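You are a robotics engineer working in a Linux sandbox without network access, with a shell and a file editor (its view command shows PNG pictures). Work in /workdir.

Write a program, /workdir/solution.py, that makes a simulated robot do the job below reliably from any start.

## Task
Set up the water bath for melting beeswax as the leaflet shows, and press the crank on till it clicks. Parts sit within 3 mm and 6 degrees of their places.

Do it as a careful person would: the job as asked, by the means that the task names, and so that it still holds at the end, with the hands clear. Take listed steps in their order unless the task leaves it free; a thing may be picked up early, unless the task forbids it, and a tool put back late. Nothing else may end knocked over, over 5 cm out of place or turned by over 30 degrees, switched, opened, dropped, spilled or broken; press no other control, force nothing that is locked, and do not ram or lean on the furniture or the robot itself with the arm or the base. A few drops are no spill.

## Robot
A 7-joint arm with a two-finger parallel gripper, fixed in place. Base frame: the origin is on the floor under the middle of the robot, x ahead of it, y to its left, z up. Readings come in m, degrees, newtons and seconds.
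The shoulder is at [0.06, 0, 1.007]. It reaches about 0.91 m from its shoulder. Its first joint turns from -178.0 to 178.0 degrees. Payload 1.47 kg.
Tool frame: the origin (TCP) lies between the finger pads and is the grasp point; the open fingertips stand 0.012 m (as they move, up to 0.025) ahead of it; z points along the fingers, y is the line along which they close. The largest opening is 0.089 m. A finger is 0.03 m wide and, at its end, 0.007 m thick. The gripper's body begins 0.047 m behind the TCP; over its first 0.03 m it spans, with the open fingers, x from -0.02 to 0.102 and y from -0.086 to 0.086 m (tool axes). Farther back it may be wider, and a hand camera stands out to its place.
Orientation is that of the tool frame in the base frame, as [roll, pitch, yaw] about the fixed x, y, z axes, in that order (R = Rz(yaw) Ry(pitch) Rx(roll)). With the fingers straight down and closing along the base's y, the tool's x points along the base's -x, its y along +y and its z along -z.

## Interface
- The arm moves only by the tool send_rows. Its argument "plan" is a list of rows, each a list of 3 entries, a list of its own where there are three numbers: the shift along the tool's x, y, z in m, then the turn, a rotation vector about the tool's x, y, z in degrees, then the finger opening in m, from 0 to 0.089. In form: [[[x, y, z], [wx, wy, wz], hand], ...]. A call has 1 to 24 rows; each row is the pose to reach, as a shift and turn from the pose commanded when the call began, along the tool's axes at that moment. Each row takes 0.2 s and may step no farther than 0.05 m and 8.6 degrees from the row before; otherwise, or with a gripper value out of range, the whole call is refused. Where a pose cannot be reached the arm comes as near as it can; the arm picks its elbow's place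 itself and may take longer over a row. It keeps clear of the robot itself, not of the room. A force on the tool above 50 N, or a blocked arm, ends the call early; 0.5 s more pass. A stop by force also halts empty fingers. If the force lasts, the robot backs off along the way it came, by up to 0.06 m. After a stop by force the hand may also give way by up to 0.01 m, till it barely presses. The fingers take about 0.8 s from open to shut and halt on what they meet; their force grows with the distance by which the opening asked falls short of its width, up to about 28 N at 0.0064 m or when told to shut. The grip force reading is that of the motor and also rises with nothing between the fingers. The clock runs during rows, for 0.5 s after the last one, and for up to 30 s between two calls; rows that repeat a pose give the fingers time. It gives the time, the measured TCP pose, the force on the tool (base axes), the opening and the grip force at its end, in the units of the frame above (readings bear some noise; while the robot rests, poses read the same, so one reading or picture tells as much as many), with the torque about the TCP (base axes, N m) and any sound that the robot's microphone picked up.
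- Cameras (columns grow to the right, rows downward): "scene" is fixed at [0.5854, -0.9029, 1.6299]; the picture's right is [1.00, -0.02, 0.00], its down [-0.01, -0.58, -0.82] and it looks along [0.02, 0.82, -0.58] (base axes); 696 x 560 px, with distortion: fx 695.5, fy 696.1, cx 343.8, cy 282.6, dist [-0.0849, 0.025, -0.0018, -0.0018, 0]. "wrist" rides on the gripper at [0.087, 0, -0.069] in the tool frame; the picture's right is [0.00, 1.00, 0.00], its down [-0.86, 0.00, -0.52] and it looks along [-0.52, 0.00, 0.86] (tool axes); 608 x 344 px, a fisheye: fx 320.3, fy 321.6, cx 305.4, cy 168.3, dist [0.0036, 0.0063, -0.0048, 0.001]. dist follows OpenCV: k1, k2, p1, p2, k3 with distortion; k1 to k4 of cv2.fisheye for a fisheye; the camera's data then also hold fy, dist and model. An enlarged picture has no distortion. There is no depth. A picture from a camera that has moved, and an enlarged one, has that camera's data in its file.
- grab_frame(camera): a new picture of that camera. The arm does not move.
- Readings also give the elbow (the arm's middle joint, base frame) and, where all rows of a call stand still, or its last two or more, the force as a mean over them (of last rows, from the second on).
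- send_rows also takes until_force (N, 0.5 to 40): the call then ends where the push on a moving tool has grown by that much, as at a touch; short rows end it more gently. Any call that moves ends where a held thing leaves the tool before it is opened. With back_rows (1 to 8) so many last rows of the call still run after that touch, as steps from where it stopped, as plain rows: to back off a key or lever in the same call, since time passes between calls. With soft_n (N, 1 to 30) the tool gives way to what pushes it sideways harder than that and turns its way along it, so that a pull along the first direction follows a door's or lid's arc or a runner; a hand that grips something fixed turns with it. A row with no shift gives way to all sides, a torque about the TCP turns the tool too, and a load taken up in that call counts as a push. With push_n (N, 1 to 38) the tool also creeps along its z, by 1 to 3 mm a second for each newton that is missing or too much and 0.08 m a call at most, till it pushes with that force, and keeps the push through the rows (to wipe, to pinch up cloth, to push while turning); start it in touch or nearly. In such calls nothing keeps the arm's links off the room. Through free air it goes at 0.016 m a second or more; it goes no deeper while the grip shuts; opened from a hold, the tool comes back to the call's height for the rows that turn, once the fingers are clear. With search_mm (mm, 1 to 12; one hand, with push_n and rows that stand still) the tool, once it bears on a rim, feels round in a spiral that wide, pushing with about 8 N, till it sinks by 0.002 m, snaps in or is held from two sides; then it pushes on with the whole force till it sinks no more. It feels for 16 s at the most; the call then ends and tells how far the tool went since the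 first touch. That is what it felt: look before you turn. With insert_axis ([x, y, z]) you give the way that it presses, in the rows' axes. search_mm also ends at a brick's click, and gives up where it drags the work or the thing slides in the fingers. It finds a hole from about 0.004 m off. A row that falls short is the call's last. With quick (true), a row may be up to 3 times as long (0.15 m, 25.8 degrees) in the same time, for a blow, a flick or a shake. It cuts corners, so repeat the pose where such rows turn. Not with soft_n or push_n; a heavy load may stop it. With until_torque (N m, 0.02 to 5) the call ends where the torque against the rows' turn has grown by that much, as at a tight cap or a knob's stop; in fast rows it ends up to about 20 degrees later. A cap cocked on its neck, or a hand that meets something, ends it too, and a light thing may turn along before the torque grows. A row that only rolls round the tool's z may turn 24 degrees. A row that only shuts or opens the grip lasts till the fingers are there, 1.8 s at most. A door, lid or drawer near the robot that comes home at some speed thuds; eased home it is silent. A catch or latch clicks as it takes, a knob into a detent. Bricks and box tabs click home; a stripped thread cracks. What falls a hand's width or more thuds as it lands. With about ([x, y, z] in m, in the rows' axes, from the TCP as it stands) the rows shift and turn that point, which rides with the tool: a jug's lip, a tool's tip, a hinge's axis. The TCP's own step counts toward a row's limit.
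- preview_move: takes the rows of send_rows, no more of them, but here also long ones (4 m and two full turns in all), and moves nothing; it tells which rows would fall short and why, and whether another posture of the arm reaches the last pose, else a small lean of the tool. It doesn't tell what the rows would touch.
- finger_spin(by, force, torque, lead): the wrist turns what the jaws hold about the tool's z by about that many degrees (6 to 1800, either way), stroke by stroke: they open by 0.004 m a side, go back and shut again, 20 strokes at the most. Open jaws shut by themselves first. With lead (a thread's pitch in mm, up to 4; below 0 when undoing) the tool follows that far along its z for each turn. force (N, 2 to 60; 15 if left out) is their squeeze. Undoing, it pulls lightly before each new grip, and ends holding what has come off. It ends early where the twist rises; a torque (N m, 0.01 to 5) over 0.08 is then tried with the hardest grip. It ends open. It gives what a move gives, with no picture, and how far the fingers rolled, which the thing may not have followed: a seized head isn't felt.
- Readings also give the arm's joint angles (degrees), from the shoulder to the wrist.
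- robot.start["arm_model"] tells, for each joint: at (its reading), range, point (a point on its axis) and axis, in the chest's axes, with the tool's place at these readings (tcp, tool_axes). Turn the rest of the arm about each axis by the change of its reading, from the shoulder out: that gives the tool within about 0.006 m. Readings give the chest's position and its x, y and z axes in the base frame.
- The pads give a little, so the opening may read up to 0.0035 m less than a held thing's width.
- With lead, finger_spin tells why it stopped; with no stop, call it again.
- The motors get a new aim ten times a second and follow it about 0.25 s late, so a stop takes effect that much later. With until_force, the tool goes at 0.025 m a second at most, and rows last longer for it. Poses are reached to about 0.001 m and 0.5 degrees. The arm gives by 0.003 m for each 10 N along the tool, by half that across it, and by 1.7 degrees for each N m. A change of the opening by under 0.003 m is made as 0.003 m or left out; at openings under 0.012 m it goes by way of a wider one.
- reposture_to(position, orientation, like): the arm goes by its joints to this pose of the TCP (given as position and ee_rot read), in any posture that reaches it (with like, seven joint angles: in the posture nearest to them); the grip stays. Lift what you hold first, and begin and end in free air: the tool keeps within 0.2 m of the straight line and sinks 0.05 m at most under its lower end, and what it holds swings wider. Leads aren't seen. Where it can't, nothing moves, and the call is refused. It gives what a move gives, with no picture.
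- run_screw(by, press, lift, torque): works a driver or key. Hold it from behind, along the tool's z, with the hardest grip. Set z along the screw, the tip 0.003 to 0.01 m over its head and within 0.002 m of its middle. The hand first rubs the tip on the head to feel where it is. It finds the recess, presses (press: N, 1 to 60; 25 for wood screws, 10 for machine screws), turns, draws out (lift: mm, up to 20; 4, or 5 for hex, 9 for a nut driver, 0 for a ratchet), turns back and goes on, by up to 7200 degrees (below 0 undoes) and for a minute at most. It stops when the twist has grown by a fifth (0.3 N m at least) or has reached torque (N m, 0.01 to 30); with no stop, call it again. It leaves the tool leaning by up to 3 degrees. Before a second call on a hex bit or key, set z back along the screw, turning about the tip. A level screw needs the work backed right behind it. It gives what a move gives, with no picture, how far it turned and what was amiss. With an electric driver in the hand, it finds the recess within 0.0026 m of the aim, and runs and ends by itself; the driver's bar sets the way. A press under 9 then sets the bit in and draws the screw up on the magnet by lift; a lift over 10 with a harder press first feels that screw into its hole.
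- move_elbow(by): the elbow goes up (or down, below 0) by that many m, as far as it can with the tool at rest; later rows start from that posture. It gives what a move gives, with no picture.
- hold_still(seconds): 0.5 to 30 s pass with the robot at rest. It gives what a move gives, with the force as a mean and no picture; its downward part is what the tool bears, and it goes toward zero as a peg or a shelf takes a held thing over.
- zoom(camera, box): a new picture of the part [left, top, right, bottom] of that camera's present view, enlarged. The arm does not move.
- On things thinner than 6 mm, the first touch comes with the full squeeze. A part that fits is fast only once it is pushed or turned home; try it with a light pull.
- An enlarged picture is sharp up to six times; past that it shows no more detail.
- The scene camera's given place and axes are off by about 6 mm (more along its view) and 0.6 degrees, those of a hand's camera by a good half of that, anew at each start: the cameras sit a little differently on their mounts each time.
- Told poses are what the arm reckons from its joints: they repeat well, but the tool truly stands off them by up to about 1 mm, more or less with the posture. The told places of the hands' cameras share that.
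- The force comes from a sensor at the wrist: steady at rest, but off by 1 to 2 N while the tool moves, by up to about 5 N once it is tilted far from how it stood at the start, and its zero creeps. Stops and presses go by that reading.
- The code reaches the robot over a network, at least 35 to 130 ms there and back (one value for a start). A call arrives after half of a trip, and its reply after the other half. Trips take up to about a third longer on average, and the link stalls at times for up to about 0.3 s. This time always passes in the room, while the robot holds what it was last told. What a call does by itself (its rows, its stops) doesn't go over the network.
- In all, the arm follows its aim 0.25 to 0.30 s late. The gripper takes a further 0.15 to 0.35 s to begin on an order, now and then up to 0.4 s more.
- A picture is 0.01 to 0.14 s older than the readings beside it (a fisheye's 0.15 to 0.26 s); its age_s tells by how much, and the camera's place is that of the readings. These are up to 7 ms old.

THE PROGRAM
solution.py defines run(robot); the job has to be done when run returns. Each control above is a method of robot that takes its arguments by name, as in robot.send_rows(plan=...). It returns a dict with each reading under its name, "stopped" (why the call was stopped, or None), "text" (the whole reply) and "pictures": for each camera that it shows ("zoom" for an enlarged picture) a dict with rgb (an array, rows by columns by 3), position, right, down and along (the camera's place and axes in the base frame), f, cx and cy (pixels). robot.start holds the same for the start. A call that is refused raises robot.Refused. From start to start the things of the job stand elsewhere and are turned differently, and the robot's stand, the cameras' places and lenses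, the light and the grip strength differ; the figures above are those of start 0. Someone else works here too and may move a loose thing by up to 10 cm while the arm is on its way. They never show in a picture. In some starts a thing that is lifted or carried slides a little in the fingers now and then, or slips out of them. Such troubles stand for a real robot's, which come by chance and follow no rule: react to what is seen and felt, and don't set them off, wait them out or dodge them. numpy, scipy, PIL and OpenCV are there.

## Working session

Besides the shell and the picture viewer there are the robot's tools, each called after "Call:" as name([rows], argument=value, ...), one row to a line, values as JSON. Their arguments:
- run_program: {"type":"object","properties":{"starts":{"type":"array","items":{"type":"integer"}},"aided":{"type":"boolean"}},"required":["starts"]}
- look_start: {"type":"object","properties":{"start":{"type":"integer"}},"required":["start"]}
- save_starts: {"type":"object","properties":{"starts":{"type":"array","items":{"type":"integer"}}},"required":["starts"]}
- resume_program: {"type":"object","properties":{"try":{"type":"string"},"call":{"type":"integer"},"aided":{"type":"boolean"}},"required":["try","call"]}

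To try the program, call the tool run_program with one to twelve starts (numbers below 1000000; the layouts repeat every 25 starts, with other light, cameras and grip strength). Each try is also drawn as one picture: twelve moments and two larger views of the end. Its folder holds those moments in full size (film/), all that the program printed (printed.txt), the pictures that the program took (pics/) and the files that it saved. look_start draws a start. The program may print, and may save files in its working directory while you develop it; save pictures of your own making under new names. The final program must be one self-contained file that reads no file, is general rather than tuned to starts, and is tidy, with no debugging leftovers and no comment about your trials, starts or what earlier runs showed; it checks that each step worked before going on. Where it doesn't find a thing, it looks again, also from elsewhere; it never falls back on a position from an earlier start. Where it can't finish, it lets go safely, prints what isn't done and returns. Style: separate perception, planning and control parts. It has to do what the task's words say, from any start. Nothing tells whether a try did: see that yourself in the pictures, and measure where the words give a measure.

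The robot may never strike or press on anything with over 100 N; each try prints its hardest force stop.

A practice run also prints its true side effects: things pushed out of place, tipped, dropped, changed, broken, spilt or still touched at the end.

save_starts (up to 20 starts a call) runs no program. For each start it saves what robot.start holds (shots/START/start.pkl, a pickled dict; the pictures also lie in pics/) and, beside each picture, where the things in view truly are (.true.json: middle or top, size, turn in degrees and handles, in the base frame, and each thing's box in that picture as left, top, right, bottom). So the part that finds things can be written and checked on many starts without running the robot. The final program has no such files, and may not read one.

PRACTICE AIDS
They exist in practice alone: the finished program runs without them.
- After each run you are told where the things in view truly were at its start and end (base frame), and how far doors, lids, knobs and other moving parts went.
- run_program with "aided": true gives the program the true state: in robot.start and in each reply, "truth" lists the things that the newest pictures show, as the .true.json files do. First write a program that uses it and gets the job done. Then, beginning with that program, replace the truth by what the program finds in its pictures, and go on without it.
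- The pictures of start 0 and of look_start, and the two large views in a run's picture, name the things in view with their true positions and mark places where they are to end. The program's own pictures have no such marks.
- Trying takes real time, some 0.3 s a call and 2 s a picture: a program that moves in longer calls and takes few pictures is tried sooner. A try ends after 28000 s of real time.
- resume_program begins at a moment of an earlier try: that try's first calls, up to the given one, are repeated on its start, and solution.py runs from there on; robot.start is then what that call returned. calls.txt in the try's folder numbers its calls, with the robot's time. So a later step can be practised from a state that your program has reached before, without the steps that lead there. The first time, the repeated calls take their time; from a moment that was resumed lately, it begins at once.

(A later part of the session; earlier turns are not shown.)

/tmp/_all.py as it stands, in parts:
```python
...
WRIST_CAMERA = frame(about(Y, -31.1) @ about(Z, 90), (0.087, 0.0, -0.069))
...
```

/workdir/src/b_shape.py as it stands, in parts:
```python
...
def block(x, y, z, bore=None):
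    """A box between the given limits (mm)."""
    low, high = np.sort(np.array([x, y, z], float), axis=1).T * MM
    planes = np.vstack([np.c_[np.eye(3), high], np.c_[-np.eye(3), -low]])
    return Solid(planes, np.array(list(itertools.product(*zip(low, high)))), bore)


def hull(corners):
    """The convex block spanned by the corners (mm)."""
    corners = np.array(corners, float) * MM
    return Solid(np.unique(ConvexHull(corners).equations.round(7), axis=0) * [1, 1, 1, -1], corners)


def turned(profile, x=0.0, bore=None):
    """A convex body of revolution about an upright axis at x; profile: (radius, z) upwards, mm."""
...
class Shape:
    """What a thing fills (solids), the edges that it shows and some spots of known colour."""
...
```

```bash
cd /workdir && cat src/c_parts.py src/d_fit.py
```

```text
def ring_of(radius, z, count=8, x=0.0):
    return [(x + radius * np.cos(a), radius * np.sin(a), z) for a in np.arange(count) * 2 * np.pi / count]


def grid_of(xs, ys, z):
    return [(x, y, z) for x in xs for y in ys]


def board_shape():
    return Shape([block((-330, 330), (-160, 160), (0, 10))], [rectangle(329.5, 159.5, 9.5, spacing=10.0)],
                 spots={"beige": grid_of(np.linspace(-310, 310, 7), (-140, 0, 140), 10)})


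def leaflet_shape():
    sheet = [(210, 0, 1), (210, 134, 265), (-210, 134, 265), (-210, 0, 1)]
    return Shape([hull(sheet + [(210, 193, 0), (-210, 193, 0)])], [loop(sheet, spacing=10.0)])


def stand_shape():
    solids = [block((-88, 88), (-58, 58), (0, 6)), turned([(23.5, 6), (23.5, 11)], bore=bore(20)),
              block((-87, 87), (-57, 57), (41, 45), block((-72, 72), (-42, 42), (0, 99))),
              block((-85, 85), (-55, 55), (45, 55), block((-80, 80), (-50, 50), (0, 99)))]
    solids += [block((i * 77, i * 87), (j * 47, j * 57), (6, 41)) for i in (1, -1) for j in (1, -1)]
    edges = [rectangle(87.7, 57.7, 5.7, 0.6), rectangle(87, 57, 45, 0.6), rectangle(87, 57, 41.2, 0.5),
             rectangle(72, 42, 45, 0.5), rectangle(72, 42, 41.2, 0.5), rectangle(85, 55, 54.8),
             rectangle(82, 52, 54.8, 0.5), circle(23.5, 11, 0.7), circle(20, 11, 0.7)]
    return Shape(solids, edges, spots={"dark": grid_of((-60, -30, 30, 60), (-25, 25), 6)})


def tealight_shape():
    return Shape([turned([(19, 0), (19, 16)])], [circle(18.25, 16), circle(19, 0.5, 0.5)],
                 [flank([(19, 1), (19, 15)], 0.7)], {"yellow": ring_of(10, 16)})


def pan_shape():
    walls = block((-78, 78), (-48, 48), (0, 55), block((-75, 75), (-45, 45), (3, 99)))
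    edges = [rectangle(78, 48, 55), rectangle(75, 45, 55), rectangle(78, 48, 0.2, 0.3), uprights(78, 48, 0, 55, 0.6)]
    return Shape([walls], edges, spots={"plain": grid_of((-50, 0, 50), (-25, 25), 50)})


SOCKET_X = 57


def cover_shape():
    solids = [block((-81, 81), (-51, 51), (6, 11), bore(28)), block((-74, 74), (-44, 44), (0, 6), bore(28)),
              block((-70, -44), (-6.5, 6.5), (11, 32)), turned([(9, 11), (9, 23)], SOCKET_X, bore(2.6, SOCKET_X))]
    edges = [rectangle(81, 51, 10.9), rectangle(81, 51, 6.1, 0.4), circle(30, 11), circle(28, 8.7),
             circle(9.1, 23, 1, SOCKET_X), circle(5.5, 23, 1, SOCKET_X)]
    edges += [line((-67, y, 31), (-47, y, 31)) for y in (5.7, -5.7)]
    edges += [line((x, y, 14), (x, y, 29), 0.5) for x in (-69.2, -44.8) for y in (5.7, -5.7)]
    return Shape(solids, edges, spots={"red": grid_of((-65, -25, 25, 65), (-40, 40), 11), "dark": [(-57, 0, 26)]})


def beaker_shape():
    edges = [circle(27, 85), circle(24, 85, 0.6), circle(27, 0.6, 0.4), circle(24, 4.5, 0.4)]
    edges += [circle(27.1, z, 0.5) for z in (25, 45, 65)]
    return Shape([turned([(27, 0), (27, 85)], bore=turned([(24, 4), (24, 99)]))], edges,
                 [flank([(27, 2), (27, 83)])], {"plain": [(0, 0, z) for z in (10, 25, 40)]}, clear=True)


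def paddle_shape():
    shaft = [(4, 0), (4, 109), (2.5, 112)]
    blade = np.vstack([line((5, y, 45), (19, y, 45)) for y in (2, -2)]
                      + [line((22, y, 4), (22, y, 42), 0.7) for y in (2, -2)])
    edges = [np.c_[blade[:, :3] @ about(Z, a).T, blade[:, 3:6] @ about(Z, a).T, blade[:, 6]] for a in (0, 90, 180, 270)]
    solids = [turned(shaft), block((-22, 22), (-2, 2), (0, 45)), block((-2, 2), (-22, 22), (0, 45))]
    return Shape(solids, edges + [circle(2.5, 112)], [flank([(3.9, 46), (3.9, 109), (2.5, 112)])],
                 {"blue": [(0, 0, z) for z in (15, 30, 45, 70, 95)]})


def lid_shape():
    solids = [turned([(28.5, 6), (28.5, 16)], bore=bore(4.6)), turned([(21, 0), (23, 6)], bore=bore(4.6))]
    return Shape(solids, [circle(28.5, 16), circle(4.6, 16), circle(28.5, 5.9, 0.5)],
                 [flank([(28.5, 6), (28.5, 16)], 0.6)], {"white": ring_of(16, 16)})


def crank_shape():
    hub, handle = [(11, 0), (11, 18), (9.5, 19.8)], [(5, 5), (7.5, 13), (7.5, 26), (4.9, 29)]
    solids = [turned(hub, bore=turned([(4.3, -9), (4.3, 15)])), block((8, 46), (-6, 6), (0, 5)), turned(handle, 40)]
    edges = [circle(11, 0), circle(9.5, 19.8, 0.5), circle(11, 18), circle(4.9, 29, 1, 40), circle(7.5, 26, 0.3, 40)]
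    edges += [line((11, y, z), (45, y, z)) for y in (5.7, -5.7) for z in (0.3, 4.7)]
    edges += [line((45.7, -5, z), (45.7, 5, z)) for z in (0.3, 4.7)]
    return Shape(solids, edges, [flank(hub), flank(handle, 1, 40)],
                 {"dark": ring_of(4, 10, 4), "wood": [(40, 0, 16), (40, 0, 22)]})


def thermometer_shape():
    stem, neck, dial = [(0.6, 0), (2, 4), (2, 47.5)], [(5, 47.5), (5, 54)], [(16, 54), (17.5, 55.8), (17.5, 66)]
    edges = [circle(17.5, 66), circle(16.1, 66), circle(17.5, 55.8, 0.7), circle(5, 47.5, 0.4)]
    return Shape([turned(stem), turned(neck), turned(dial)], edges, [flank(stem), flank(neck, 0.6), flank(dial)],
                 {"plain": ring_of(8, 61, 4)})


def holder_shape():
    foot, post = [(30, 0), (30, 2.8), (29, 4)], [(8, 4), (8, 55)]
    return Shape([turned(foot), turned(post, bore=bore(2.6))],
                 [circle(30, 2.7, 0.5), circle(29, 4), circle(8, 55), circle(4.9, 55)], [flank(post)],
                 {"plain": ring_of(20, 4)})


SHAPES = {"board": board_shape(), "leaflet": leaflet_shape(), "stand": stand_shape(), "tealight": tealight_shape(),
          "pan": pan_shape(), "cover": cover_shape(), "beaker": beaker_shape(), "paddle": paddle_shape(),
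          "lid": lid_shape(), "crank": crank_shape(), "thermometer": thermometer_shape(), "holder": holder_shape()}

# After how many degrees about its own z a thing looks the same again; 0 for round ones.
SYMMETRY = {"board": 180, "leaflet": 360, "stand": 180, "tealight": 0, "pan": 180, "cover": 360, "beaker": 0,
            "paddle": 90, "lid": 0, "crank": 360, "thermometer": 0, "holder": 0}

OPEN = 0.089
LINK_RADIUS = 0.062
WRIST_CAMERA = frame(about(Y, -31.1) @ about(Z, 90), (0.087, 0.0, -0.069))


def fingertip(opening):
    """How far the fingertips stand ahead of the TCP; the fingers swing on links 55 mm long."""
    return np.sqrt(0.055 ** 2 - (opening / 2 - 0.009) ** 2) - 0.03


@functools.lru_cache(maxsize=None)
def finger_shape(opening):
    half, tip = opening / 2 / MM, fingertip(opening) / MM
    solids = []
    for side in (1, -1):
        outline = [(x, side * (half + y), tip + z) for y in (0, 7)
                   for x, z in ((16, -39), (16, -3), (13, 0), (-13, 0), (-16, -3), (-16, -39))]
        solids += [hull(outline), block((-10, 10), (side * (half + 7), side * (half + 14)), (tip - 45, tip - 16))]
    return Shape(solids)


@functools.lru_cache(maxsize=None)
def palm_shape(opening):
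    """The hand behind the fingers: links, body, camera and the box on its back."""
    half, tip = opening / 2 / MM, fingertip(opening) / MM
    solids = [hull([(i * x, j * 52, z) for x, z in ((20, -47), (38, -145)) for i in (1, -1) for j in (1, -1)]),
              block((-58, -30), (-15, 15), (-125, -85)), block((66, 104), (-14, 14), (-92, -52)),
              hull([(x, y, z + dz) for x, z in ((30, -124), (75, -92)) for y in (6, -6) for dz in (7, -7)]),
              turned([(48, -200), (48, -145)])]
    for side in (1, -1):
        inner = [(half + 4, tip - 42), (half + 12, tip - 39), (half + 18, tip - 46), (26, -80), (14, -76)]
        outer = [(half + 12, tip - 42), (half + 32, tip - 57), (min(half + 53, 87), tip - 72),
                 (min(half + 53, 87), -86), (45, -95), (half + 8, tip - 52)]
        for outline, width in ((inner, 16), (outer, 10)):
            solids.append(hull([(x, side * y, z) for y, z in outline for x in (width, -width)]))
    return Shape(solids)


@functools.lru_cache(maxsize=None)
def hand_shape(opening):
    """The whole hand, with those edges of the fingers that the wrist camera sees against the background."""
    half, tip = opening / 2 / MM, fingertip(opening) / MM
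    edges = []
    for side in (1, -1):
        edges += [line((-15, side * half, tip - 33), (-15, side * half, tip - 5), 1.0, 1.0),
                  line((-11, side * half, tip - 1), (9, side * half, tip - 1), 1.0, 1.0),
                  line((14.5, side * (half + 2.5), tip - 0.3), (14.5, side * (half + 6), tip - 0.3), 1.0, 0.3),
                  line((16, side * (half + 7), tip - 14), (16, side * (half + 7), tip - 4), 1.0, 0.7)]
    return Shape(finger_shape(opening).solids + palm_shape(opening).solids, edges, clear=False)


# ======================================================================
# Perception: pictures, and fitting shapes to their edges
# ======================================================================

class Body:
    """A shape at a pose: in the base frame or, while it is held, in the tool frame."""

    def __init__(self, name, shape, pose, held=False):
        self.name, self.shape, self.pose, self.held = name, shape, pose, held

    def placed(self, tool):
        return tool @ self.pose if self.held else self.pose

    def moved(self, pose, held=False):
        return Body(self.name, self.shape, pose, held)

    @property
    def centre(self):
        return carry(self.pose, self.shape.centre)


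def hand_body(opening):
    return Body("hand", hand_shape(round(opening, 4)), np.eye(4), held=True)


def camera_pose(picture):
    axes = np.c_[picture["right"], picture["down"], picture["along"]]
    return frame(Rotation.from_matrix(axes).as_matrix(), picture["position"])


class Camera:
    """A camera's lens, and how far it truly sits from its told place."""

    def __init__(self, name, picture, doubt):
        self.name, self.doubt, self.error = name, doubt, np.zeros(6)
        self.fisheye = picture.get("model") == "fisheye"
        self.focus = np.array([picture["f"], picture.get("fy", picture["f"])])
        self.middle = np.array([picture["cx"], picture["cy"]])
        self.dist = picture.get("dist", [0.0] * 5)
        self.size = np.array(picture["rgb"].shape[1::-1])

    def pixels(self, points):
        """Where points in the camera's axes appear in its plain, distorted picture."""
        flat = points[:, :2] / np.maximum(points[:, 2:], 1e-3)
        r, k = np.maximum(np.linalg.norm(flat, axis=1, keepdims=True), 1e-9), self.dist
        if self.fisheye:
            angle = np.arctan(r)
            scale = angle * np.polyval([k[3], k[2], k[1], k[0], 1], angle ** 2) / r
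        else:
            scale = np.polyval([k[1], k[0], 1], np.minimum(r, 1.0) ** 2)
        return flat * scale * self.focus + self.middle


class View:
    """An undistorted picture with the camera's pose and the hand's state."""

    COLOUR_AXES = np.array([[1 / 3, 1 / 3, 1 / 3], [0.9, -0.9, 0.0], [0.35, 0.35, -0.7]], np.float32)

    def __init__(self, picture, camera, tool, opening, links=np.zeros((0, 3))):
        self.rgb, self.camera, self.opening, self.links = picture["rgb"], camera, opening, links
        self.focus, self.middle = picture["f"], np.array([picture["cx"], picture["cy"]])
        self.told, self.size = camera_pose(picture), np.array(self.rgb.shape[1::-1])
        if camera.name == "wrist":
            self.told[:3, 3] = carry(tool, WRIST_CAMERA[:3, 3])
            tool = self.told @ inverse(WRIST_CAMERA)
        self.tool, self.slip = tool, np.zeros(6)
        self._levels = {}

    @property
    def pose(self):
        return twisted(twisted(self.told, self.camera.error), self.slip)

    def project(self, points):
        """Pixels and depths of points in the base frame."""
        local = carry(inverse(self.pose), points)
        depth = np.maximum(local[..., 2], 1e-3)
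        return local[..., :2] / depth[..., None] * self.focus + self.middle, depth

    def inside(self, pixels, margin=2):
        return ((pixels > margin) & (pixels < self.size - 1 - margin)).all(-1)

    def level(self, halvings):
        """Log brightness and two colour channels, halved in size so often, and their grain."""
        if halvings not in self._levels:
            if halvings:
                image = cv2.pyrDown(self.level(halvings - 1)[0])
            else:
                image = cv2.GaussianBlur(self.rgb.astype(np.float32), (0, 0), 0.7)
                image = np.log(image + 25.0) @ self.COLOUR_AXES.T
            self._levels[halvings] = image, float(np.median(np.linalg.norm(np.diff(image[::4], axis=1), axis=2)))
        return self._levels[halvings]


def sample(image, pixels):
    """The image's values at an array of pixel positions."""
    grid = pixels.reshape(len(pixels), -1, 2).astype(np.float32)
    values = cv2.remap(image, grid, None, cv2.INTER_LINEAR, borderMode=cv2.BORDER_REPLICATE)
    return values.reshape(pixels.shape[:-1] + image.shape[2:])


def hidden_by(bodies, view, points, own=None):
    """Which points the bodies hide; other bodies than the points' own get a safety rim."""
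    eye = view.pose[:3, 3]
    rays, links = unit(points - eye), view.links - eye
    nearest = np.minimum(rays @ links.T, np.linalg.norm(points - eye, axis=1)[:, None])
    hidden = ((links ** 2).sum(1) - 2 * nearest * (rays @ links.T) + nearest ** 2 < LINK_RADIUS ** 2).any(1)
    for body in bodies:
        back = inverse(body.placed(view.tool))
        shrink = 0.0002 if body is own else -0.0015 if body.name == "hand" else 0.0005
        hidden[~hidden] = body.shape.hides(carry(back, points[~hidden]), carry(back, eye), shrink)
    return hidden


class Trace:
    """A body's visible contour points in one view, and the picture's edges across each of them."""

    STEPS = 24

    def __init__(self, view, body, others, reach):
        self.view, self.body = view, body
        pose, eye = body.placed(view.tool), view.pose[:3, 3]
        rows = body.shape.contours(carry(inverse(pose), eye))
        points, along = carry(pose, rows[:, :3]), rows[:, 3:6] @ pose[:3, :3].T
        pixels, depth = view.project(points)
        tangent = (view.project(points + along * 1e-4)[0] - pixels) * (depth / view.focus / 1e-4)[:, None]
        keep = view.inside(pixels, 4) & (np.linalg.norm(tangent, axis=1) > 0.25)
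        keep[keep] = ~hidden_by([body] + others, view, points[keep], body)
        self.rows, self.points, self.pixels = rows[keep], points[keep], pixels[keep]
        self.weight = rows[keep, 6] * np.minimum(1.0, np.linalg.norm(tangent[keep], axis=1) + 0.2)
        self.count = int(keep.sum())
        if not self.count:
            return
        tangent = unit(tangent[keep])
        self.normal = np.c_[-tangent[:, 1], tangent[:, 0]]
        slant = ((self.pixels - view.middle) * self.normal).sum(1) / view.focus
        self.gradient = np.c_[self.normal, -slant] @ view.pose[:3, :3].T
        self._read_edges(tangent, depth[keep] / view.focus, reach)

    def _read_edges(self, tangent, grain_size, reach):
        """Fills offsets (m across the contour) and strengths (0 to 1) of the edges within reach."""
        pixel = float(np.median(grain_size))
        halvings = int(max(0, np.ceil(np.log2(reach / pixel / self.STEPS))))
        image, grain = self.view.level(halvings)
        scale = 2 ** halvings
        half = int(np.clip(np.ceil(reach / pixel / scale), 4, self.STEPS)) + 3
        across = np.arange(-half, half + 1)
        taps = np.linspace(-1, 1, 5) * np.clip(0.0009 / pixel / scale, 1.0, 5.0)
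        grid = (self.pixels[:, None, None] / scale + across[:, None, None] * self.normal[:, None, None]
                + taps[:, None] * tangent[:, None, None])
        profile = sample(image, grid).mean(2)
        slope = np.linalg.norm(profile[:, 2:] - profile[:, :-2], axis=2)
        padded = np.pad(slope, ((0, 0), (2, 2)), mode="edge")
        before, here, after = slope[:, :-2], slope[:, 1:-1], slope[:, 2:]
        sharp = here - 0.7 * np.minimum(padded[:, :-6], padded[:, 6:])
        strength = sharp ** 2 / (sharp ** 2 + (2.0 * grain + 0.015) ** 2)
        self.strength = np.where((here > before) & (here >= after) & (sharp > 0), strength, 0.0)
        bend = np.maximum(2 * here - before - after, 1e-9)
        self.step = (grain_size * scale)[:, None]
        self.offsets = (across[2:-2] + np.clip(0.5 * (after - before) / bend, -0.5, 0.5)) * self.step

    def rates(self, pose):
        """How each offset changes as the contour is twisted in the axes of the given frame."""
        lever = np.cross(self.points - pose[:3, 3], self.gradient)
        return np.c_[self.gradient @ pose[:3, :3], lever @ pose[:3, :3]]

    def support(self, shift, blur):
        """Each edge's strength, faded with its distance from the shifted contour."""
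        blur = np.maximum(blur, 0.8 * self.step)
        return self.strength * np.exp(-0.5 * ((self.offsets - shift) / blur) ** 2)

    def match(self, blur):
        """The offset of the best edge for each point, and the trust in it."""
        support = self.support(0.0, blur)
        best = support.argmax(1)[:, None]
        return (np.take_along_axis(self.offsets, best, 1)[:, 0],
                np.take_along_axis(support, best, 1)[:, 0] * self.weight)

    def ratings(self, shifts, blur):
        """The summed support for each of many sets of shifts."""
        grid = np.arange(-self.STEPS - 1, self.STEPS + 2)
        table = np.stack([self.support(k * self.step, blur).max(1) for k in grid], 1) * self.weight[:, None]
        table[:, [0, -1]] = 0
        index = np.rint(shifts / self.step[:, 0]).astype(int).clip(grid[0], grid[-1]) - grid[0]
        return table[np.arange(self.count), index].sum(1)


def traces_of(body, views, scene, reach):
    traces = []
    for view in views:
        others = [other for other in [*scene, hand_body(view.opening)] if other.name != body.name]
        traces.append(Trace(view, body, others, reach))
    return [trace for trace in traces if trace.count]


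def doubt(shift, tilt, spin=None, lift=None):
    """Standard deviations of a twist: shift and lift in m, tilt and spin (about z) in degrees."""
    spin, lift = tilt if spin is None else spin, shift if lift is None else lift
    return np.r_[shift, shift, lift, np.radians([tilt, tilt, spin])]


def pivot_of(body, upright):
    """The frame, at the body's middle, in which its doubt is given."""
    return frame(np.eye(3) if upright else body.pose[:3, :3], body.centre)


def twist_body(body, pivot, twist):
    body.pose = twisted(pivot, twist) @ inverse(pivot) @ body.pose


def hunt(body, views, scene, spread, upright=True, rounds=2):
    """Random search, within the spread, for the pose at which the contours find most edges."""
    random = np.random.default_rng(0)
    for _ in range(rounds):
        pivot = pivot_of(body, upright)
        reach = 2.2 * max(spread[:3].max(), 0.7 * spread[3:].max() * body.shape.radius, 0.0007)
        traces = traces_of(body, views, scene, reach)
        if not traces:
            return
        rates = [trace.rates(trace.view.tool @ pivot if body.held else pivot) for trace in traces]
        seeds = np.zeros((1, 6))
        for width, count in ((1.0, 2500), (0.3, 1000), (0.1, 500)):
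            twists = seeds[random.integers(len(seeds), size=count)] + random.normal(size=(count, 6)) * spread * width
            twists[:len(seeds)] = seeds
            blur = reach * (0.02 + 0.07 * width)
            rating = sum(trace.ratings(twists @ rate.T, blur) for trace, rate in zip(traces, rates))
            rating *= np.exp(-0.01 * ((twists / spread) ** 2).sum(1))
            seeds = twists[np.argsort(-rating)[:10]]
        twist_body(body, pivot, seeds[0])
        spread = spread * 0.4


EDGE_NOISE = 0.0004


def settle(body, views, scene, spread, upright=True, blurs=(0.001, 0.0007, 0.0005, 0.0004, 0.0003)):
    """Least-squares polish of a pose; returns the share of its contours that lies on edges."""
    done = np.zeros(6)
    for blur in blurs:
        pivot = pivot_of(body, upright)
        normal, right = np.diag(spread ** -2.0), -done / spread ** 2
        for trace in traces_of(body, views, scene, 3 * blur):
            rates = trace.rates(trace.view.tool @ pivot if body.held else pivot)
            offset, trust = trace.match(blur)
            trust = trust / (EDGE_NOISE ** 2 + 4 * trace.step[:, 0] ** 2)
            normal, right = normal + (rates.T * trust) @ rates, right + (rates.T * trust) @ offset
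        twist = np.linalg.solve(normal, right)
        twist_body(body, pivot, twist)
        done += twist
    return agreement(body, views, scene)


def agreement(body, views, scene, blur=0.0005):
    traces = traces_of(body, views, scene, 3 * blur)
    return sum(trace.match(blur)[1].sum() for trace in traces) / (sum(t.weight.sum() for t in traces) + 5.0)


def adjust(bodies, spreads, views, scene, cameras, blurs, slip=doubt(0.0003, 0.03)):
    """Joint least squares for the poses of bodies, the mounts of cameras and a slight slip of each view.

    A body that is held, such as a finger, counts as known."""
    free = [body for body in bodies if not body.held]
    items = free + cameras + views
    column = {id(item): slice(6 * i, 6 * i + 6) for i, item in enumerate(items)}
    sigma = np.concatenate(list(spreads) + [camera.doubt for camera in cameras] + [slip] * len(views))
    done = np.concatenate([np.zeros(6 * len(free))] + [c.error for c in cameras] + [v.slip for v in views])
    for blur in blurs:
        normal, right = np.diag(sigma ** -2.0), -done / sigma ** 2
        for body in bodies:
            for trace in traces_of(body, views, scene, 3 * blur):
                rates, view = np.zeros((trace.count, len(sigma))), trace.view
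                if not body.held:
                    rates[:, column[id(body)]] = trace.rates(pivot_of(body, True))
                    rates[:, column[id(view)]] = -trace.rates(view.pose)
                if view.camera in cameras:
                    rates[:, column[id(view.camera)]] = -trace.rates(view.pose)
                offset, trust = trace.match(blur)
                trust = trust / (EDGE_NOISE ** 2 + 4 * trace.step[:, 0] ** 2)
                normal, right = normal + (rates.T * trust) @ rates, right + (rates.T * trust) @ offset
        change = np.linalg.solve(normal, right)
        done = done + change
        for body in free:
            twist_body(body, pivot_of(body, True), change[column[id(body)]])
        for camera in cameras:
            camera.error = done[column[id(camera)]]
        for view in views:
            view.slip = done[column[id(view)]]
```

```bash
cd /workdir && cat dev/core0.py dev/lib.py dev/meas.py dev/t5.py dev/st0.py
```

```text
import numpy as np, pickle, time, cv2
from scipy.spatial.transform import Rotation
def frame(R=None,p=(0,0,0)):
    T=np.eye(4)
    if R is not None: T[:3,:3]=R
    T[:3,3]=p; return T
def rot(v): return Rotation.from_rotvec(v).as_matrix()
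def rz(d): return rot([0,0,np.radians(d)])
def ry(d): return rot([0,np.radians(d),0])
def rx(d): return rot([np.radians(d),0,0])
def inv(T): return frame(T[:3,:3].T,-T[:3,:3].T@T[:3,3])
def pose(r): return frame(Rotation.from_euler('xyz',r['ee_rot'],degrees=True).as_matrix(),r['position'])
class Kin:
    def __init__(s,start):
        m=start['arm_model']; c=np.array(start['chest position'])
        s.pts=np.array(m['point'])+c; s.ax=np.array(m['axis']); s.ax/=np.linalg.norm(s.ax,axis=1)[:,None]
        s.q0=np.radians(m['at']); s.lim=np.radians(m['range'])
        s.T0=frame(Rotation.from_matrix(np.array(m['tool_axes']).T).as_matrix(),np.array(m['tcp'])+c)
    def fk(s,q):
        q=np.atleast_2d(q); n=len(q); R=np.tile(np.eye(3),(n,1,1)); p=np.zeros((n,3)); A=[];P=[]
        for j in range(7):
            A.append(R@s.ax[j]); P.append(R@s.pts[j]+p)
            Rj=rot((q[:,j]-s.q0[j])[:,None]*s.ax[j])
            R=R@Rj; p=P[-1]-R@s.pts[j]
        T=np.tile(np.eye(4),(n,1,1)); T[:,:3,:3]=R@s.T0[:3,:3]; T[:,:3,3]=R@s.T0[:3,3]+p
        return T,np.stack(A,1),np.stack(P,1)
    def ik(s,T,q=None,it=60):
        T=T.reshape(-1,4,4); n=len(T)
        if q is None:
            az=np.arctan2(T[:,1,3],T[:,0,3]-0.06); q=np.tile(np.radians([0,10,0,100,0,80,0.]),(n,1)); q[:,0]=az
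            yaw=np.arctan2(T[:,0,1],-T[:,1,1]); q[:,6]=np.clip((az-yaw+np.pi)%(2*np.pi)-np.pi,-2.8,2.8)
        q=np.array(q,float).reshape(-1,7).copy()
        for _ in range(it):
            F,A,P=s.fk(q)
            e=np.concatenate([T[:,:3,3]-F[:,:3,3],0.25*Rotation.from_matrix(T[:,:3,:3]@F[:,:3,:3].transpose(0,2,1)).as_rotvec()],1)
            J=np.concatenate([np.cross(A,F[:,None,:3,3]-P),0.25*A],2); J[:,2]=0
            d=(J@np.linalg.solve(J.transpose(0,2,1)@J+2e-4*np.eye(6),e[...,None]))[...,0]
            d*=np.minimum(1,0.3/np.maximum(np.abs(d).max(1),1e-9))[:,None]
            q=np.clip(q+d,s.lim[:,0]+0.1,s.lim[:,1]-0.1)
        return q,np.linalg.norm(e,axis=1)<5e-4
CAM=frame(np.c_[[0,1,0],[-0.8564,0,-0.5163],[-0.5163,0,0.8564]],[0.087,0,-0.069])
CAM[:3,:3]=Rotation.from_matrix(CAM[:3,:3]).as_matrix()
def look_at(target, az, el, dist, roll=0):
    a=rz(az)@ry(el)@[1,0,0]; right=rz(az)@[0,1,0]
    Rc=np.c_[right,np.cross(a,right),a]@rz(roll)
    return frame(Rc,np.array(target)-a*dist)@inv(CAM)
def box_for(cam,P,model):
    X=(P-cam[:3,3])@cam[:3,:3]
    x=X[:,:2]/X[:,2:]; r=np.linalg.norm(x,axis=1)
    if model['model']=='fisheye':
        th=np.arctan(r); k=model['dist']; x=x*(th*(1+k[0]*th**2+k[1]*th**4+k[2]*th**6+k[3]*th**8)/np.maximum(r,1e-9))[:,None]
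    else:
        k=model['dist']; x=x*(1+k[0]*r**2+k[1]*r**4)[:,None]
    u=x*[model['f'],model['fy']]+[model['cx'],model['cy']]
    h,w=model['rgb'].shape[:2]
    lo=np.clip(u.min(0),0,[w,h]);hi=np.clip(u.max(0),0,[w,h])
    return [int(lo[0]),int(lo[1]),int(hi[0]),int(hi[1])]
def cube(c,r): return np.array(c)+r*np.array([[1,0,0],[-1,0,0],[0,1,0],[0,-1,0],[0,0,1],[0,0,-1],[.7,.7,0],[.7,-.7,0],[-.7,.7,0],[-.7,-.7,0]])
def camframe(p): return frame(np.c_[p['right'],p['down'],p['along']],p['position'])
class Arm:
    def __init__(s,robot):
        s.r=robot; s.cmd=pose(robot.start); s.last=robot.start; s.w=0.089; s.k=Kin(robot.start); s.log=[]
    def send(s,Ts,**kw):
        for i in range(0,len(Ts),24):
            D=[inv(s.cmd)@T for T in Ts[i:i+24]]
            s.last=s.r.send_rows(plan=[[list(d[:3,3]),list(Rotation.from_matrix(d[:3,:3]).as_rotvec(degrees=True)),s.w] for d in D],**kw)
            s.cmd=Ts[i:i+24][-1]
            if s.last['stopped'] or 'out of reach' in s.last['text']:
                print('STOP',s.last['stopped'],[l for l in s.last['text'].split('\n') if 'reach' in l]); s.cmd=pose(s.last); return False
        return True
    def line(s,T,step=0.03,**kw):
        D=inv(s.cmd)@T; v=Rotation.from_matrix(D[:3,:3]).as_rotvec()
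        n=int(max(1,np.ceil(np.linalg.norm(D[:3,3])/step),np.ceil(np.degrees(np.linalg.norm(v))/8)))
        return s.send([s.cmd@frame(rot(v*k/n),D[:3,3]*k/n) for k in range(1,n+1)],**kw)
    def grip(s,w):
        s.w=w; s.send([s.cmd]*2)
    def repost(s,T):
        q,ok=s.k.ik(T)
        s.last=s.r.reposture_to(position=list(T[:3,3]),orientation=list(Rotation.from_matrix(T[:3,:3]).as_euler('xyz',degrees=True)),like=list(np.degrees(q[0])))
        s.cmd=pose(s.last)
    def up(s,T,z=1.03):
        for pull in np.arange(0,0.4,0.02):
            U=T.copy(); U[2,3]=max(z,T[2,3]); d=T[:2,3]-[0.06,0]; U[:2,3]-=pull*d/np.linalg.norm(d)
            V=U.copy(); V[:2,3]+=0.02*d/np.linalg.norm(d)
            if s.k.ik(V)[1][0]: return U
        return T
    def goto(s,T,z=1.03):
        s.line(s.up(s.cmd,z)); s.repost(s.up(T,z)); return s.line(T)
    def shot(s,cam,P,tag):
        m=s.r.start['pictures'][cam]
        C=pose(s.last)@CAM if cam=='wrist' else camframe(m)
        r=s.r.zoom(camera=cam,box=box_for(C,P,m))
        s.log.append(dict(tag=tag,cam=cam,pic=r['pictures']['zoom'],tool=pose(s.last),w=s.last['gripper_width'],truth=r.get('truth')))
    def settle(s,t=1.0): s.last=s.r.hold_still(seconds=t)
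import sys,pickle,glob,time
src=''.join(open(f).read() for f in sorted(glob.glob('/workdir/src/*.py')))
open('/tmp/_all.py','w').write(src)
exec(compile(src,'/tmp/_all.py','exec'))
np.set_printoptions(precision=4,suppress=True,linewidth=160)
def overlay(view,bodies,scene,zoom=1.0,gamma=0.7,reach=0.0015):
    im=(255*(view.rgb/255.)**gamma).astype(np.uint8)
    im=cv2.resize(im,None,fx=zoom,fy=zoom,interpolation=cv2.INTER_CUBIC if zoom>1 else cv2.INTER_AREA)
    for b in bodies:
        for t in traces_of(b,[view],scene,reach):
            o,tr=t.match(0.0005)
            for p,w in zip(t.pixels,tr/t.weight):
                cv2.circle(im,tuple(np.rint(((p+0.5)*zoom-0.5)*8).astype(int)),9,(0,255,0) if w>0.4 else (255,0,255),-1,cv2.LINE_AA,3)
    return im
def mont(ims,cols,path,size=None):
    if size: ims=[cv2.resize(i,None,fx=size/max(i.shape[:2]),fy=size/max(i.shape[:2]),interpolation=cv2.INTER_AREA) for i in ims]
    h=max(i.shape[0] for i in ims); w=max(i.shape[1] for i in ims)
    rows=-(-len(ims)//cols); M=np.zeros((rows*h,cols*w,3),np.uint8)
    for k,i in enumerate(ims): M[(k//cols)*h:(k//cols)*h+i.shape[0],(k%cols)*w:(k%cols)*w+i.shape[1]]=i
    cv2.imwrite(path,M[...,::-1])
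NAMES={'warmer stand':'stand','unlit tea light':'tealight','oblong water pan':'pan','red pan cover':'cover','melting beaker':'beaker','stirring paddle':'paddle','beaker lid':'lid','dial thermometer':'thermometer','stirring crank':'crank','holder':'holder','thermometer holder':'holder','beige prep board':'board','water bath leaflet':'leaflet'}
exec(open('/workdir/dev/lib.py').read())
def load(runs):
    log=[];
    for r in runs:
        d=pickle.load(open(f'/workdir/runs/{r}/data.pkl','rb')); log+=d['log']
    st=d['start']
    cams={'wrist':Camera('wrist',st['pictures']['wrist'],doubt(0.004,0.4)),'scene':Camera('scene',st['pictures']['scene'],doubt(0.008,0.7))}
    views={}
    for e in log: views.setdefault(NAMES.get(e['tag'],e['tag']),[]).append(View(e['pic'],cams[e['cam']],e['tool'],e['w']))
    tr={}
    for e in log:
        for t in e['truth']: tr[NAMES.get(t['name'],t['name'])]=t
    return cams,views,tr
def body_from(n,t,R=None):
    sh=globals()[n+'_shape'](); R=about(Z,t['yaw']) if R is None else R
    return Body(n,sh,frame(R,np.array(t['centre'])-R@sh.centre))
def report(b,views,scene,blur=0.0008):
    # per feature: radial/normal and z correction, in mm
    rows=[];A=[];O=[];W=[]
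    for t in traces_of(b,views,scene,3*blur):
        if t.view.camera.name=='x': continue
        o,w=t.match(blur); g=t.gradient@b.placed(t.view.tool)[:3,:3]
        rows.append(t.rows);A.append(g);O.append(o);W.append(w/t.weight)
    rows=np.vstack(rows);A=np.vstack(A);O=np.concatenate(O);W=np.concatenate(W)
    keys={}
    for i,r in enumerate(rows):
        p=r[:3]/MM;d=r[3:6]
        if abs(d[2])<1e-6 and False: pass
        cx=0
        for c in (0,CX.get(b.name,0)):
            if abs((p[0]-c)*d[0]+p[1]*d[1])<1e-3 and abs(d[2])<1e-6: k=('circ',c,round(np.hypot(p[0]-c,p[1]),1),round(p[2],1)); u=unit([p[0]-c,p[1],0]); v=Z; break
        else:
            if abs(d[0])>0.9999: k=('alongx',round(abs(p[1]),1),round(p[2],1)); u=Y*np.sign(p[1]); v=Z
            elif abs(d[1])>0.9999: k=('alongy',round(abs(p[0]),1),round(p[2],1)); u=X*np.sign(p[0]); v=Z
            else:
                c=CX.get(b.name,0); c=c if abs(p[0]-c)<abs(p[0]) else 0
                k=('side',c,round(np.hypot(p[0]-c,p[1])*1)/1,round(abs(d[2]),2)); u=unit([p[0]-c,p[1],0]); v=Z*0
        keys.setdefault(k,[]).append((A[i]@u,A[i]@v,O[i],W[i]))
    print('--',b.name,b.centre,'tilt %.2f'%angle_between(b.pose[:3,2],Z),'yaw %.2f'%heading(b.pose[:3,0]),'agree %.2f'%agreement(b,views,scene))
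    for k,v in sorted(keys.items(),key=lambda kv:str(kv[0])):
        v=np.array(v)
        if len(v)<14: continue
        J=v[:,:2];w=v[:,3]
        s=np.linalg.solve((J.T*w)@J+0.3*np.eye(2),(J.T*w)@v[:,2])
        res=np.sqrt(np.average((v[:,2]-J@s)**2,weights=w+1e-9))
        print('   ',*k,'n',len(v),'sup %.2f'%w.mean(),'dr %.2f dz %.2f'%tuple(s/MM),'rms %.2f'%(res/MM))
CX={'cover':57,'crank':40}
exec(open('/workdir/dev/st0.py').read())
use=['stand','tealight','pan','cover','paddle','lid','crank','holder','beaker']
allv=[v for n in use for v in views[n] if v.camera.name=='wrist']
for n in use: B[n].pose[:3,3]-=[0.0002,0.0009,0]
cams['wrist'].error[1]+=0.0003
adjust([B[n] for n in use],[doubt(0.002,0.02,0.5,0.0005)]*6+[doubt(0.002,3)]+[doubt(0.002,0.02,0.5,0.0005)]*2,allv,sc,[cams['wrist']],[0.0008,0.0005,0.0004,0.0003,0.0003],doubt(0.0004,0.03))
print(cams['wrist'].error[:3]/MM,np.degrees(cams['wrist'].error[3:]))
print([(n,((B[n].centre-tr[n]['centre'])/MM).round(1).tolist()) for n in use])
for i in (0,1,8,2,3):
    v=views['fingers'][i]; hb=hand_body(v.opening); t=traces_of(hb,[v],[],0.002)[0]; o,w=t.match(0.0008)
    g=t.gradient@v.tool[:3,:3]; out=[]
    for side in (1,-1):
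        for x,ax in ((-15,1),(None,2),(14.5,2),(16,1)):
            m=(np.sign(t.rows[:,1])==side)&((np.abs(t.rows[:,0]/MM-x)<0.01) if x else (np.abs(t.rows[:,3])>0.9))&(w>0.2)
            out.append(np.median(o[m]/g[m,ax])/MM*(side if ax==1 else 1) if m.any() else np.nan)
    print(v.opening,np.round(out,2))
mont([overlay(v,[hand_body(v.opening)],[]) for v in (views['fingers'][0],views['fingers'][3])],2,'pics/a.png')
print(len(finger_shape(0.05).skin(0.004)),len(palm_shape(0.05).skin(0.01)))
exec(open('/workdir/dev/meas.py').read())
cams,views,tr=load(['006_start0','007_start0'])
ce,bp,sl=pickle.load(open('/tmp/state0.pkl','rb'))
for n,e in ce.items(): cams[n].error=e
B={n:Body(n,globals()[n+'_shape'](),p) for n,p in bp.items()}; sc=list(B.values())
for n,vs in views.items():
    for v,s in zip(vs,sl[n]): v.slip=s
def ortho(view,T,ur,vr,res=0.1,gamma=0.6,grid=5):
    u=np.arange(ur[0],ur[1],res); v=np.arange(vr[1],vr[0],-res)
    U,V=np.meshgrid(u,v); P=carry(T,np.c_[U.ravel(),V.ravel(),0*U.ravel()]*MM)
    px=view.project(P)[0].reshape(U.shape+(2,)).astype(np.float32)
    im=cv2.remap((255*(view.rgb/255.)**gamma).astype(np.uint8),px,None,cv2.INTER_CUBIC)
    for x in np.arange(np.ceil(ur[0]/grid)*grid,ur[1],grid):
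        c=int(round((x-ur[0])/res)); im[::6,min(c,im.shape[1]-1)]=(255,255,0)
        if x%(2*grid)==0: cv2.putText(im,'%d'%x,(c+2,12),0,0.4,(0,255,255),1)
    for y in np.arange(np.ceil(vr[0]/grid)*grid,vr[1],grid):
        r=int(round((vr[1]-y)/res)); im[min(r,im.shape[0]-1),::6]=(255,255,0)
        if y%(2*grid)==0: cv2.putText(im,'%d'%y,(2,r-2),0,0.4,(0,255,255),1)
    return im
def plane(o,u,v): return frame(np.c_[u,v,np.cross(u,v)],np.array(o)*MM)
```

```bash
cd /workdir && python3 dev/t5.py 2>&1 | tail -20; python3 -c "
exec(open('/workdir/dev/lib.py').read())
print(WRIST_CAMERA)
"
```

```text
[0. 0. 0.] [0. 0. 0.]
[('stand', [0.2, 0.7, -0.3]), ('tealight', [0.1, -0.2, 0.4]), ('pan', [0.3, -0.3, -0.5]), ('cover', [0.2, 0.3, 0.4]), ('paddle', [-0.1, -0.0, 0.1]), ('lid', [-0.4, -0.4, 0.1]), ('crank', [0.3, -0.4, -0.5]), ('holder', [0.6, 0.5, -0.3]), ('beaker', [0.0, 0.1, -0.2])]
Traceback (most recent call last):
  File "/workdir/dev/t5.py", line 10, in <module>
    v=views['fingers'][i]; hb=hand_body(v.opening); t=traces_of(hb,[v],[],0.002)[0]; o,w=t.match(0.0008)
                                                      ~~~~~~~~~~~~~~~~~~~~~~~~~~^^^
IndexError: list index out of range
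[[ 0.     -0.8563 -0.5165  0.087 ]
 [ 1.      0.      0.      0.    ]
 [ 0.     -0.5165  0.8563 -0.069 ]
 [ 0.      0.      0.      1.    ]]
```

View /workdir/start0/pics/000_scene.png

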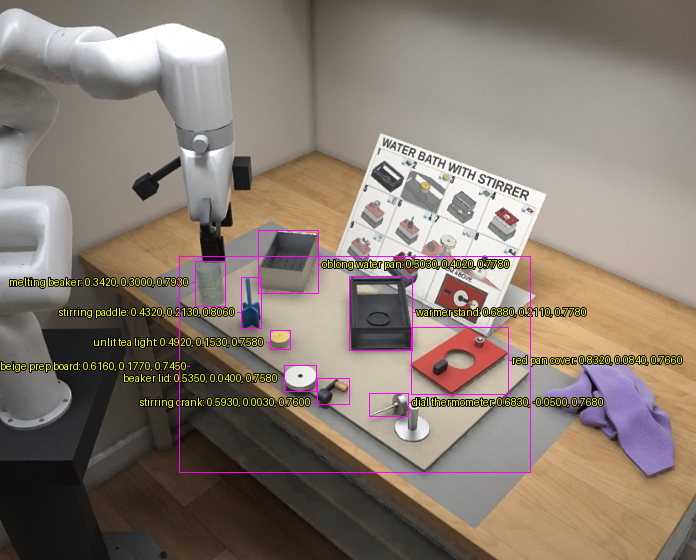

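```bash
cd /workdir && python3 - <<'E'
import re
s=open('src/c_parts.py').read()
s=s.replace('''              block((-58, -30), (-15, 15), (-125, -85)), block((66, 104), (-14, 14), (-92, -52)),
              hull([(x, y, z + dz) for x, z in ((30, -124), (75, -92)) for y in (6, -6) for dz in (7, -7)]),
              turned([(48, -200), (48, -145)])]
''','''              block((-58, -30), (-15, 15), (-125, -85)), turned([(48, -200), (48, -145)])]
''')
s=s.replace('''@functools.lru_cache(maxsize=None)
def palm_shape(opening):
    """The hand behind the fingers: links, body, camera and the box on its back."""''','''CAMERA_SHAPE = Shape([block((66, 104), (-14, 14), (-92, -52)),
                      hull([(x, y, z + dz) for x, z in ((30, -124), (75, -92)) for y in (6, -6) for dz in (7, -7)])])


@functools.lru_cache(maxsize=None)
def palm_shape(opening):
    """The hand behind the fingers: links, body and the box on its back."""''')
s=s.replace(", edges, clear=False)",", edges)")
open('src/c_parts.py','w').write(s)
E
python3 dev/t5.py 2>&1 | tail -20
```

```text
[ 0.7222 -3.3421 -5.6694] [ 0.1194 -0.3505  0.3103]
[('stand', [0.0, 0.6, -0.1]), ('tealight', [0.1, -0.2, 0.5]), ('pan', [0.2, -0.3, -0.5]), ('cover', [0.3, 0.2, 0.7]), ('paddle', [-0.1, -0.1, 0.1]), ('lid', [-0.4, -0.3, 0.2]), ('crank', [0.2, -0.2, -0.4]), ('holder', [0.6, 0.4, -0.2]), ('beaker', [0.1, -0.0, -0.3])]
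0.0888 [ 0.28 -0.17 -0.27 -0.02  0.53 -0.37 -0.43  0.22]
0.0888 [ 0.33 -0.31 -0.26 -0.02  0.47 -0.47 -0.17  0.19]
0.0884 [ 0.27  0.15 -0.17 -0.03  0.56 -0.45 -0.29  0.04]
0.0568 [ 0.22 -0.32 -0.09 -0.04  0.41 -0.73 -0.13  0.08]
0.0348 [ 0.18 -0.6  -0.04 -0.04  0.36 -1.31 -0.06  0.11]
736 1356
```

View /workdir/pics/a.png

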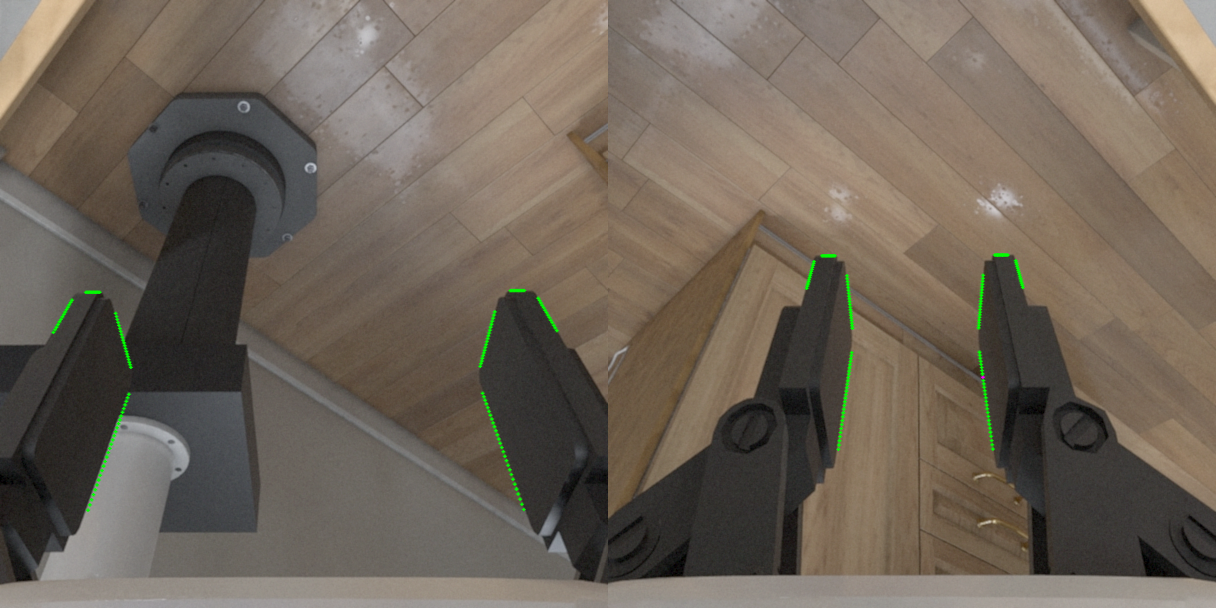

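```bash
cd /workdir && cat dev/collect.py dev/collect2.py; cat shots/0/*scene*.true.json | head -c 1500; ls shots/0 pics | head -50
```

```text
def run(robot):
    a=Arm(robot)
    tr={t['name']:t for t in robot.start['truth']}
    b=tr['beige prep board']; B=frame(rz(b['yaw']),b['centre'])
    hand=np.array([[x,y,z] for x,y,z in [(.015,.055,.015),(.015,-.055,.015),(-.015,.055,.015),(-.015,-.055,.015),(.11,.03,-.05),(.11,-.03,-.05),(-.07,0,-.1),(0,.09,-.06),(0,-.09,-.06),(.06,0,-.3),(-.06,0,-.3),(.11,0,-.12)]])
    tr['holder']=dict(centre=list(B[:3,:3]@[0.26,-0.105,0.033]+B[:3,3]),size=[.06,.06,.055])
    for name,t in tr.items():
        if 'board' in name or 'leaflet' in name: continue
        c=np.array(t['centre']); r=np.linalg.norm(t['size'])/2
        cands=[]
        for az in range(0,360,15):
            for el in (20,30,45,60,75,88):
                for roll in (0,90,180,270):
                    cands.append((az,el,roll,look_at(c,az,el,0.24 if r>0.08 else 0.235,roll)))
        Ts=np.array([x[3] for x in cands]); 
        H=hand@Ts[:,:3,:3].transpose(0,2,1)+Ts[:,None,:3,3]
        Hb=(H-B[:3,3])@B[:3,:3]
        good=(H[...,2].min(1)>0.83)&((Hb[...,1]-0.14-0.3*(H[...,2]-0.74)).max(1)<0)&(Ts[:,2,2]<-0.3)
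        V=Ts.copy(); V[:,:2,3]*=1.03
        q,ok=a.k.ik(V); good&=ok&(np.abs(q[:,4])<1.4)&(np.abs(q[:,6])<2.7)&(np.hypot(Ts[:,0,3],Ts[:,1,3])>0.33)
        idx=list(np.nonzero(good)[0]); D=(Ts@CAM)[:,:3,2]
        if not idx: print(name,'none'); continue
        ch=[min(idx,key=lambda i:D[i,2])]
        while len(ch)<5: ch.append(max(idx,key=lambda i:min(np.linalg.norm(D[i]-D[j]) for j in ch)))
        print(name,[cands[i][:3] for i in ch])
        for i in ch:
            a.goto(Ts[i],1.0); a.settle(); a.shot('wrist',cube(c,r*1.05),name)
    a.goto(frame(rx(180),[0.45,0.0,1.05]))
    for name,t in tr.items():
        if 'board' in name or 'leaflet' in name: continue
        a.shot('scene',cube(t['centre'],np.linalg.norm(t['size'])/2*1.05),name)
    sc=robot.start['pictures']['scene']; C=camframe(sc)
    for yaw,w in ((0,0.089),(90,0.089),(90,0.057),(90,0.035),(90,0.015),(90,0.0),(0,0.0),(135,0.03),(-45,0.089)):
        T=frame(rz(yaw)@rx(180),[0.52,-0.2,1.0]); a.w=w; a.goto(T,1.0); a.grip(w); a.settle()
        print(w,a.last['gripper_width'],a.last['gripper_force'])
        a.shot('scene',cube(T[:3,3]+[0,0,0.03],0.1),'hand')
        if w==0.089: a.shot('scene',cube(T[:3,3]+[0,0,0.14],0.2),'arm')
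        a.shot('wrist',cube(T[:3,3],0.06),'fingers')
    pickle.dump(dict(log=a.log,start=robot.start),open('data.pkl','wb'))
def run(robot):
    a=Arm(robot)
    tr={t['name']:t for t in robot.start['truth']}
    b=tr['beige prep board']; B=frame(rz(b['yaw']),b['centre'])
    hand=np.array([[x,y,z] for x,y,z in [(.015,.055,.015),(.015,-.055,.015),(-.015,.055,.015),(-.015,-.055,.015),(.11,.03,-.05),(.11,-.03,-.05),(-.07,0,-.1),(0,.09,-.06),(0,-.09,-.06),(.06,0,-.3),(-.06,0,-.3),(.11,0,-.12)]])
    tr['holder']=dict(centre=list(B[:3,:3]@[0.26,-0.105,0.033]+B[:3,3]),size=[.06,.06,.055])
    for name,t in tr.items():
        if 'board' in name or 'leaflet' in name: continue
        if not any(k in name for k in ('tea','lid','dial','crank')): continue
        c=np.array(t['centre']); r=np.linalg.norm(t['size'])/2
        cands=[]
        for az in range(0,360,15):
            for el in (20,30,45,60,75,88):
                for roll in (0,90,180,270):
                    cands.append((az,el,roll,look_at(c,az,el,0.24 if r>0.08 else 0.235,roll)))
        Ts=np.array([x[3] for x in cands]); 
        H=hand@Ts[:,:3,:3].transpose(0,2,1)+Ts[:,None,:3,3]
        Hb=(H-B[:3,3])@B[:3,:3]
        good=(H[...,2].min(1)>0.83)&((Hb[...,1]-0.14-0.3*(H[...,2]-0.74)).max(1)<0)&(Ts[:,2,2]<-0.3)
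        V=Ts.copy(); V[:,:2,3]*=1.03
        q,ok=a.k.ik(V); good&=ok&(np.abs(q[:,4])<1.4)&(np.abs(q[:,6])<2.7)&(np.hypot(Ts[:,0,3],Ts[:,1,3])>0.33)
        for n2 in ('stirring paddle','melting beaker'): good&=(np.linalg.norm(Ts[:,:2,3]-tr[n2]['centre'][:2],axis=1)>0.12)|(H[...,2].min(1)>0.875)
        idx=list(np.nonzero(good)[0]); D=(Ts@CAM)[:,:3,2]
        if not idx: print(name,'none'); continue
        ch=[min(idx,key=lambda i:D[i,2])]
        while len(ch)<5: ch.append(max(idx,key=lambda i:min(np.linalg.norm(D[i]-D[j]) for j in ch)))
        print(name,[cands[i][:3] for i in ch])
        for i in ch:
            a.goto(Ts[i],1.0); a.settle(); a.shot('wrist',cube(c,r*1.05),name)
    a.goto(frame(rx(180),[0.45,0.0,1.05]))
    for name,t in tr.items():
        if 'board' in name or 'leaflet' in name: continue
        if any(k in name for k in ('tea','lid','dial','crank')): a.shot('scene',cube(t['centre'],np.linalg.norm(t['size'])/2*1.05),name)
    pickle.dump(dict(log=a.log,start=robot.start),open('data.pkl','wb'))
pics:
a.png
b.png
c.png
m0.png
m1.png
m2.png

shots/0:
pics
start.pklcat: 'shots/0/*scene*.true.json': No such file or directory
```

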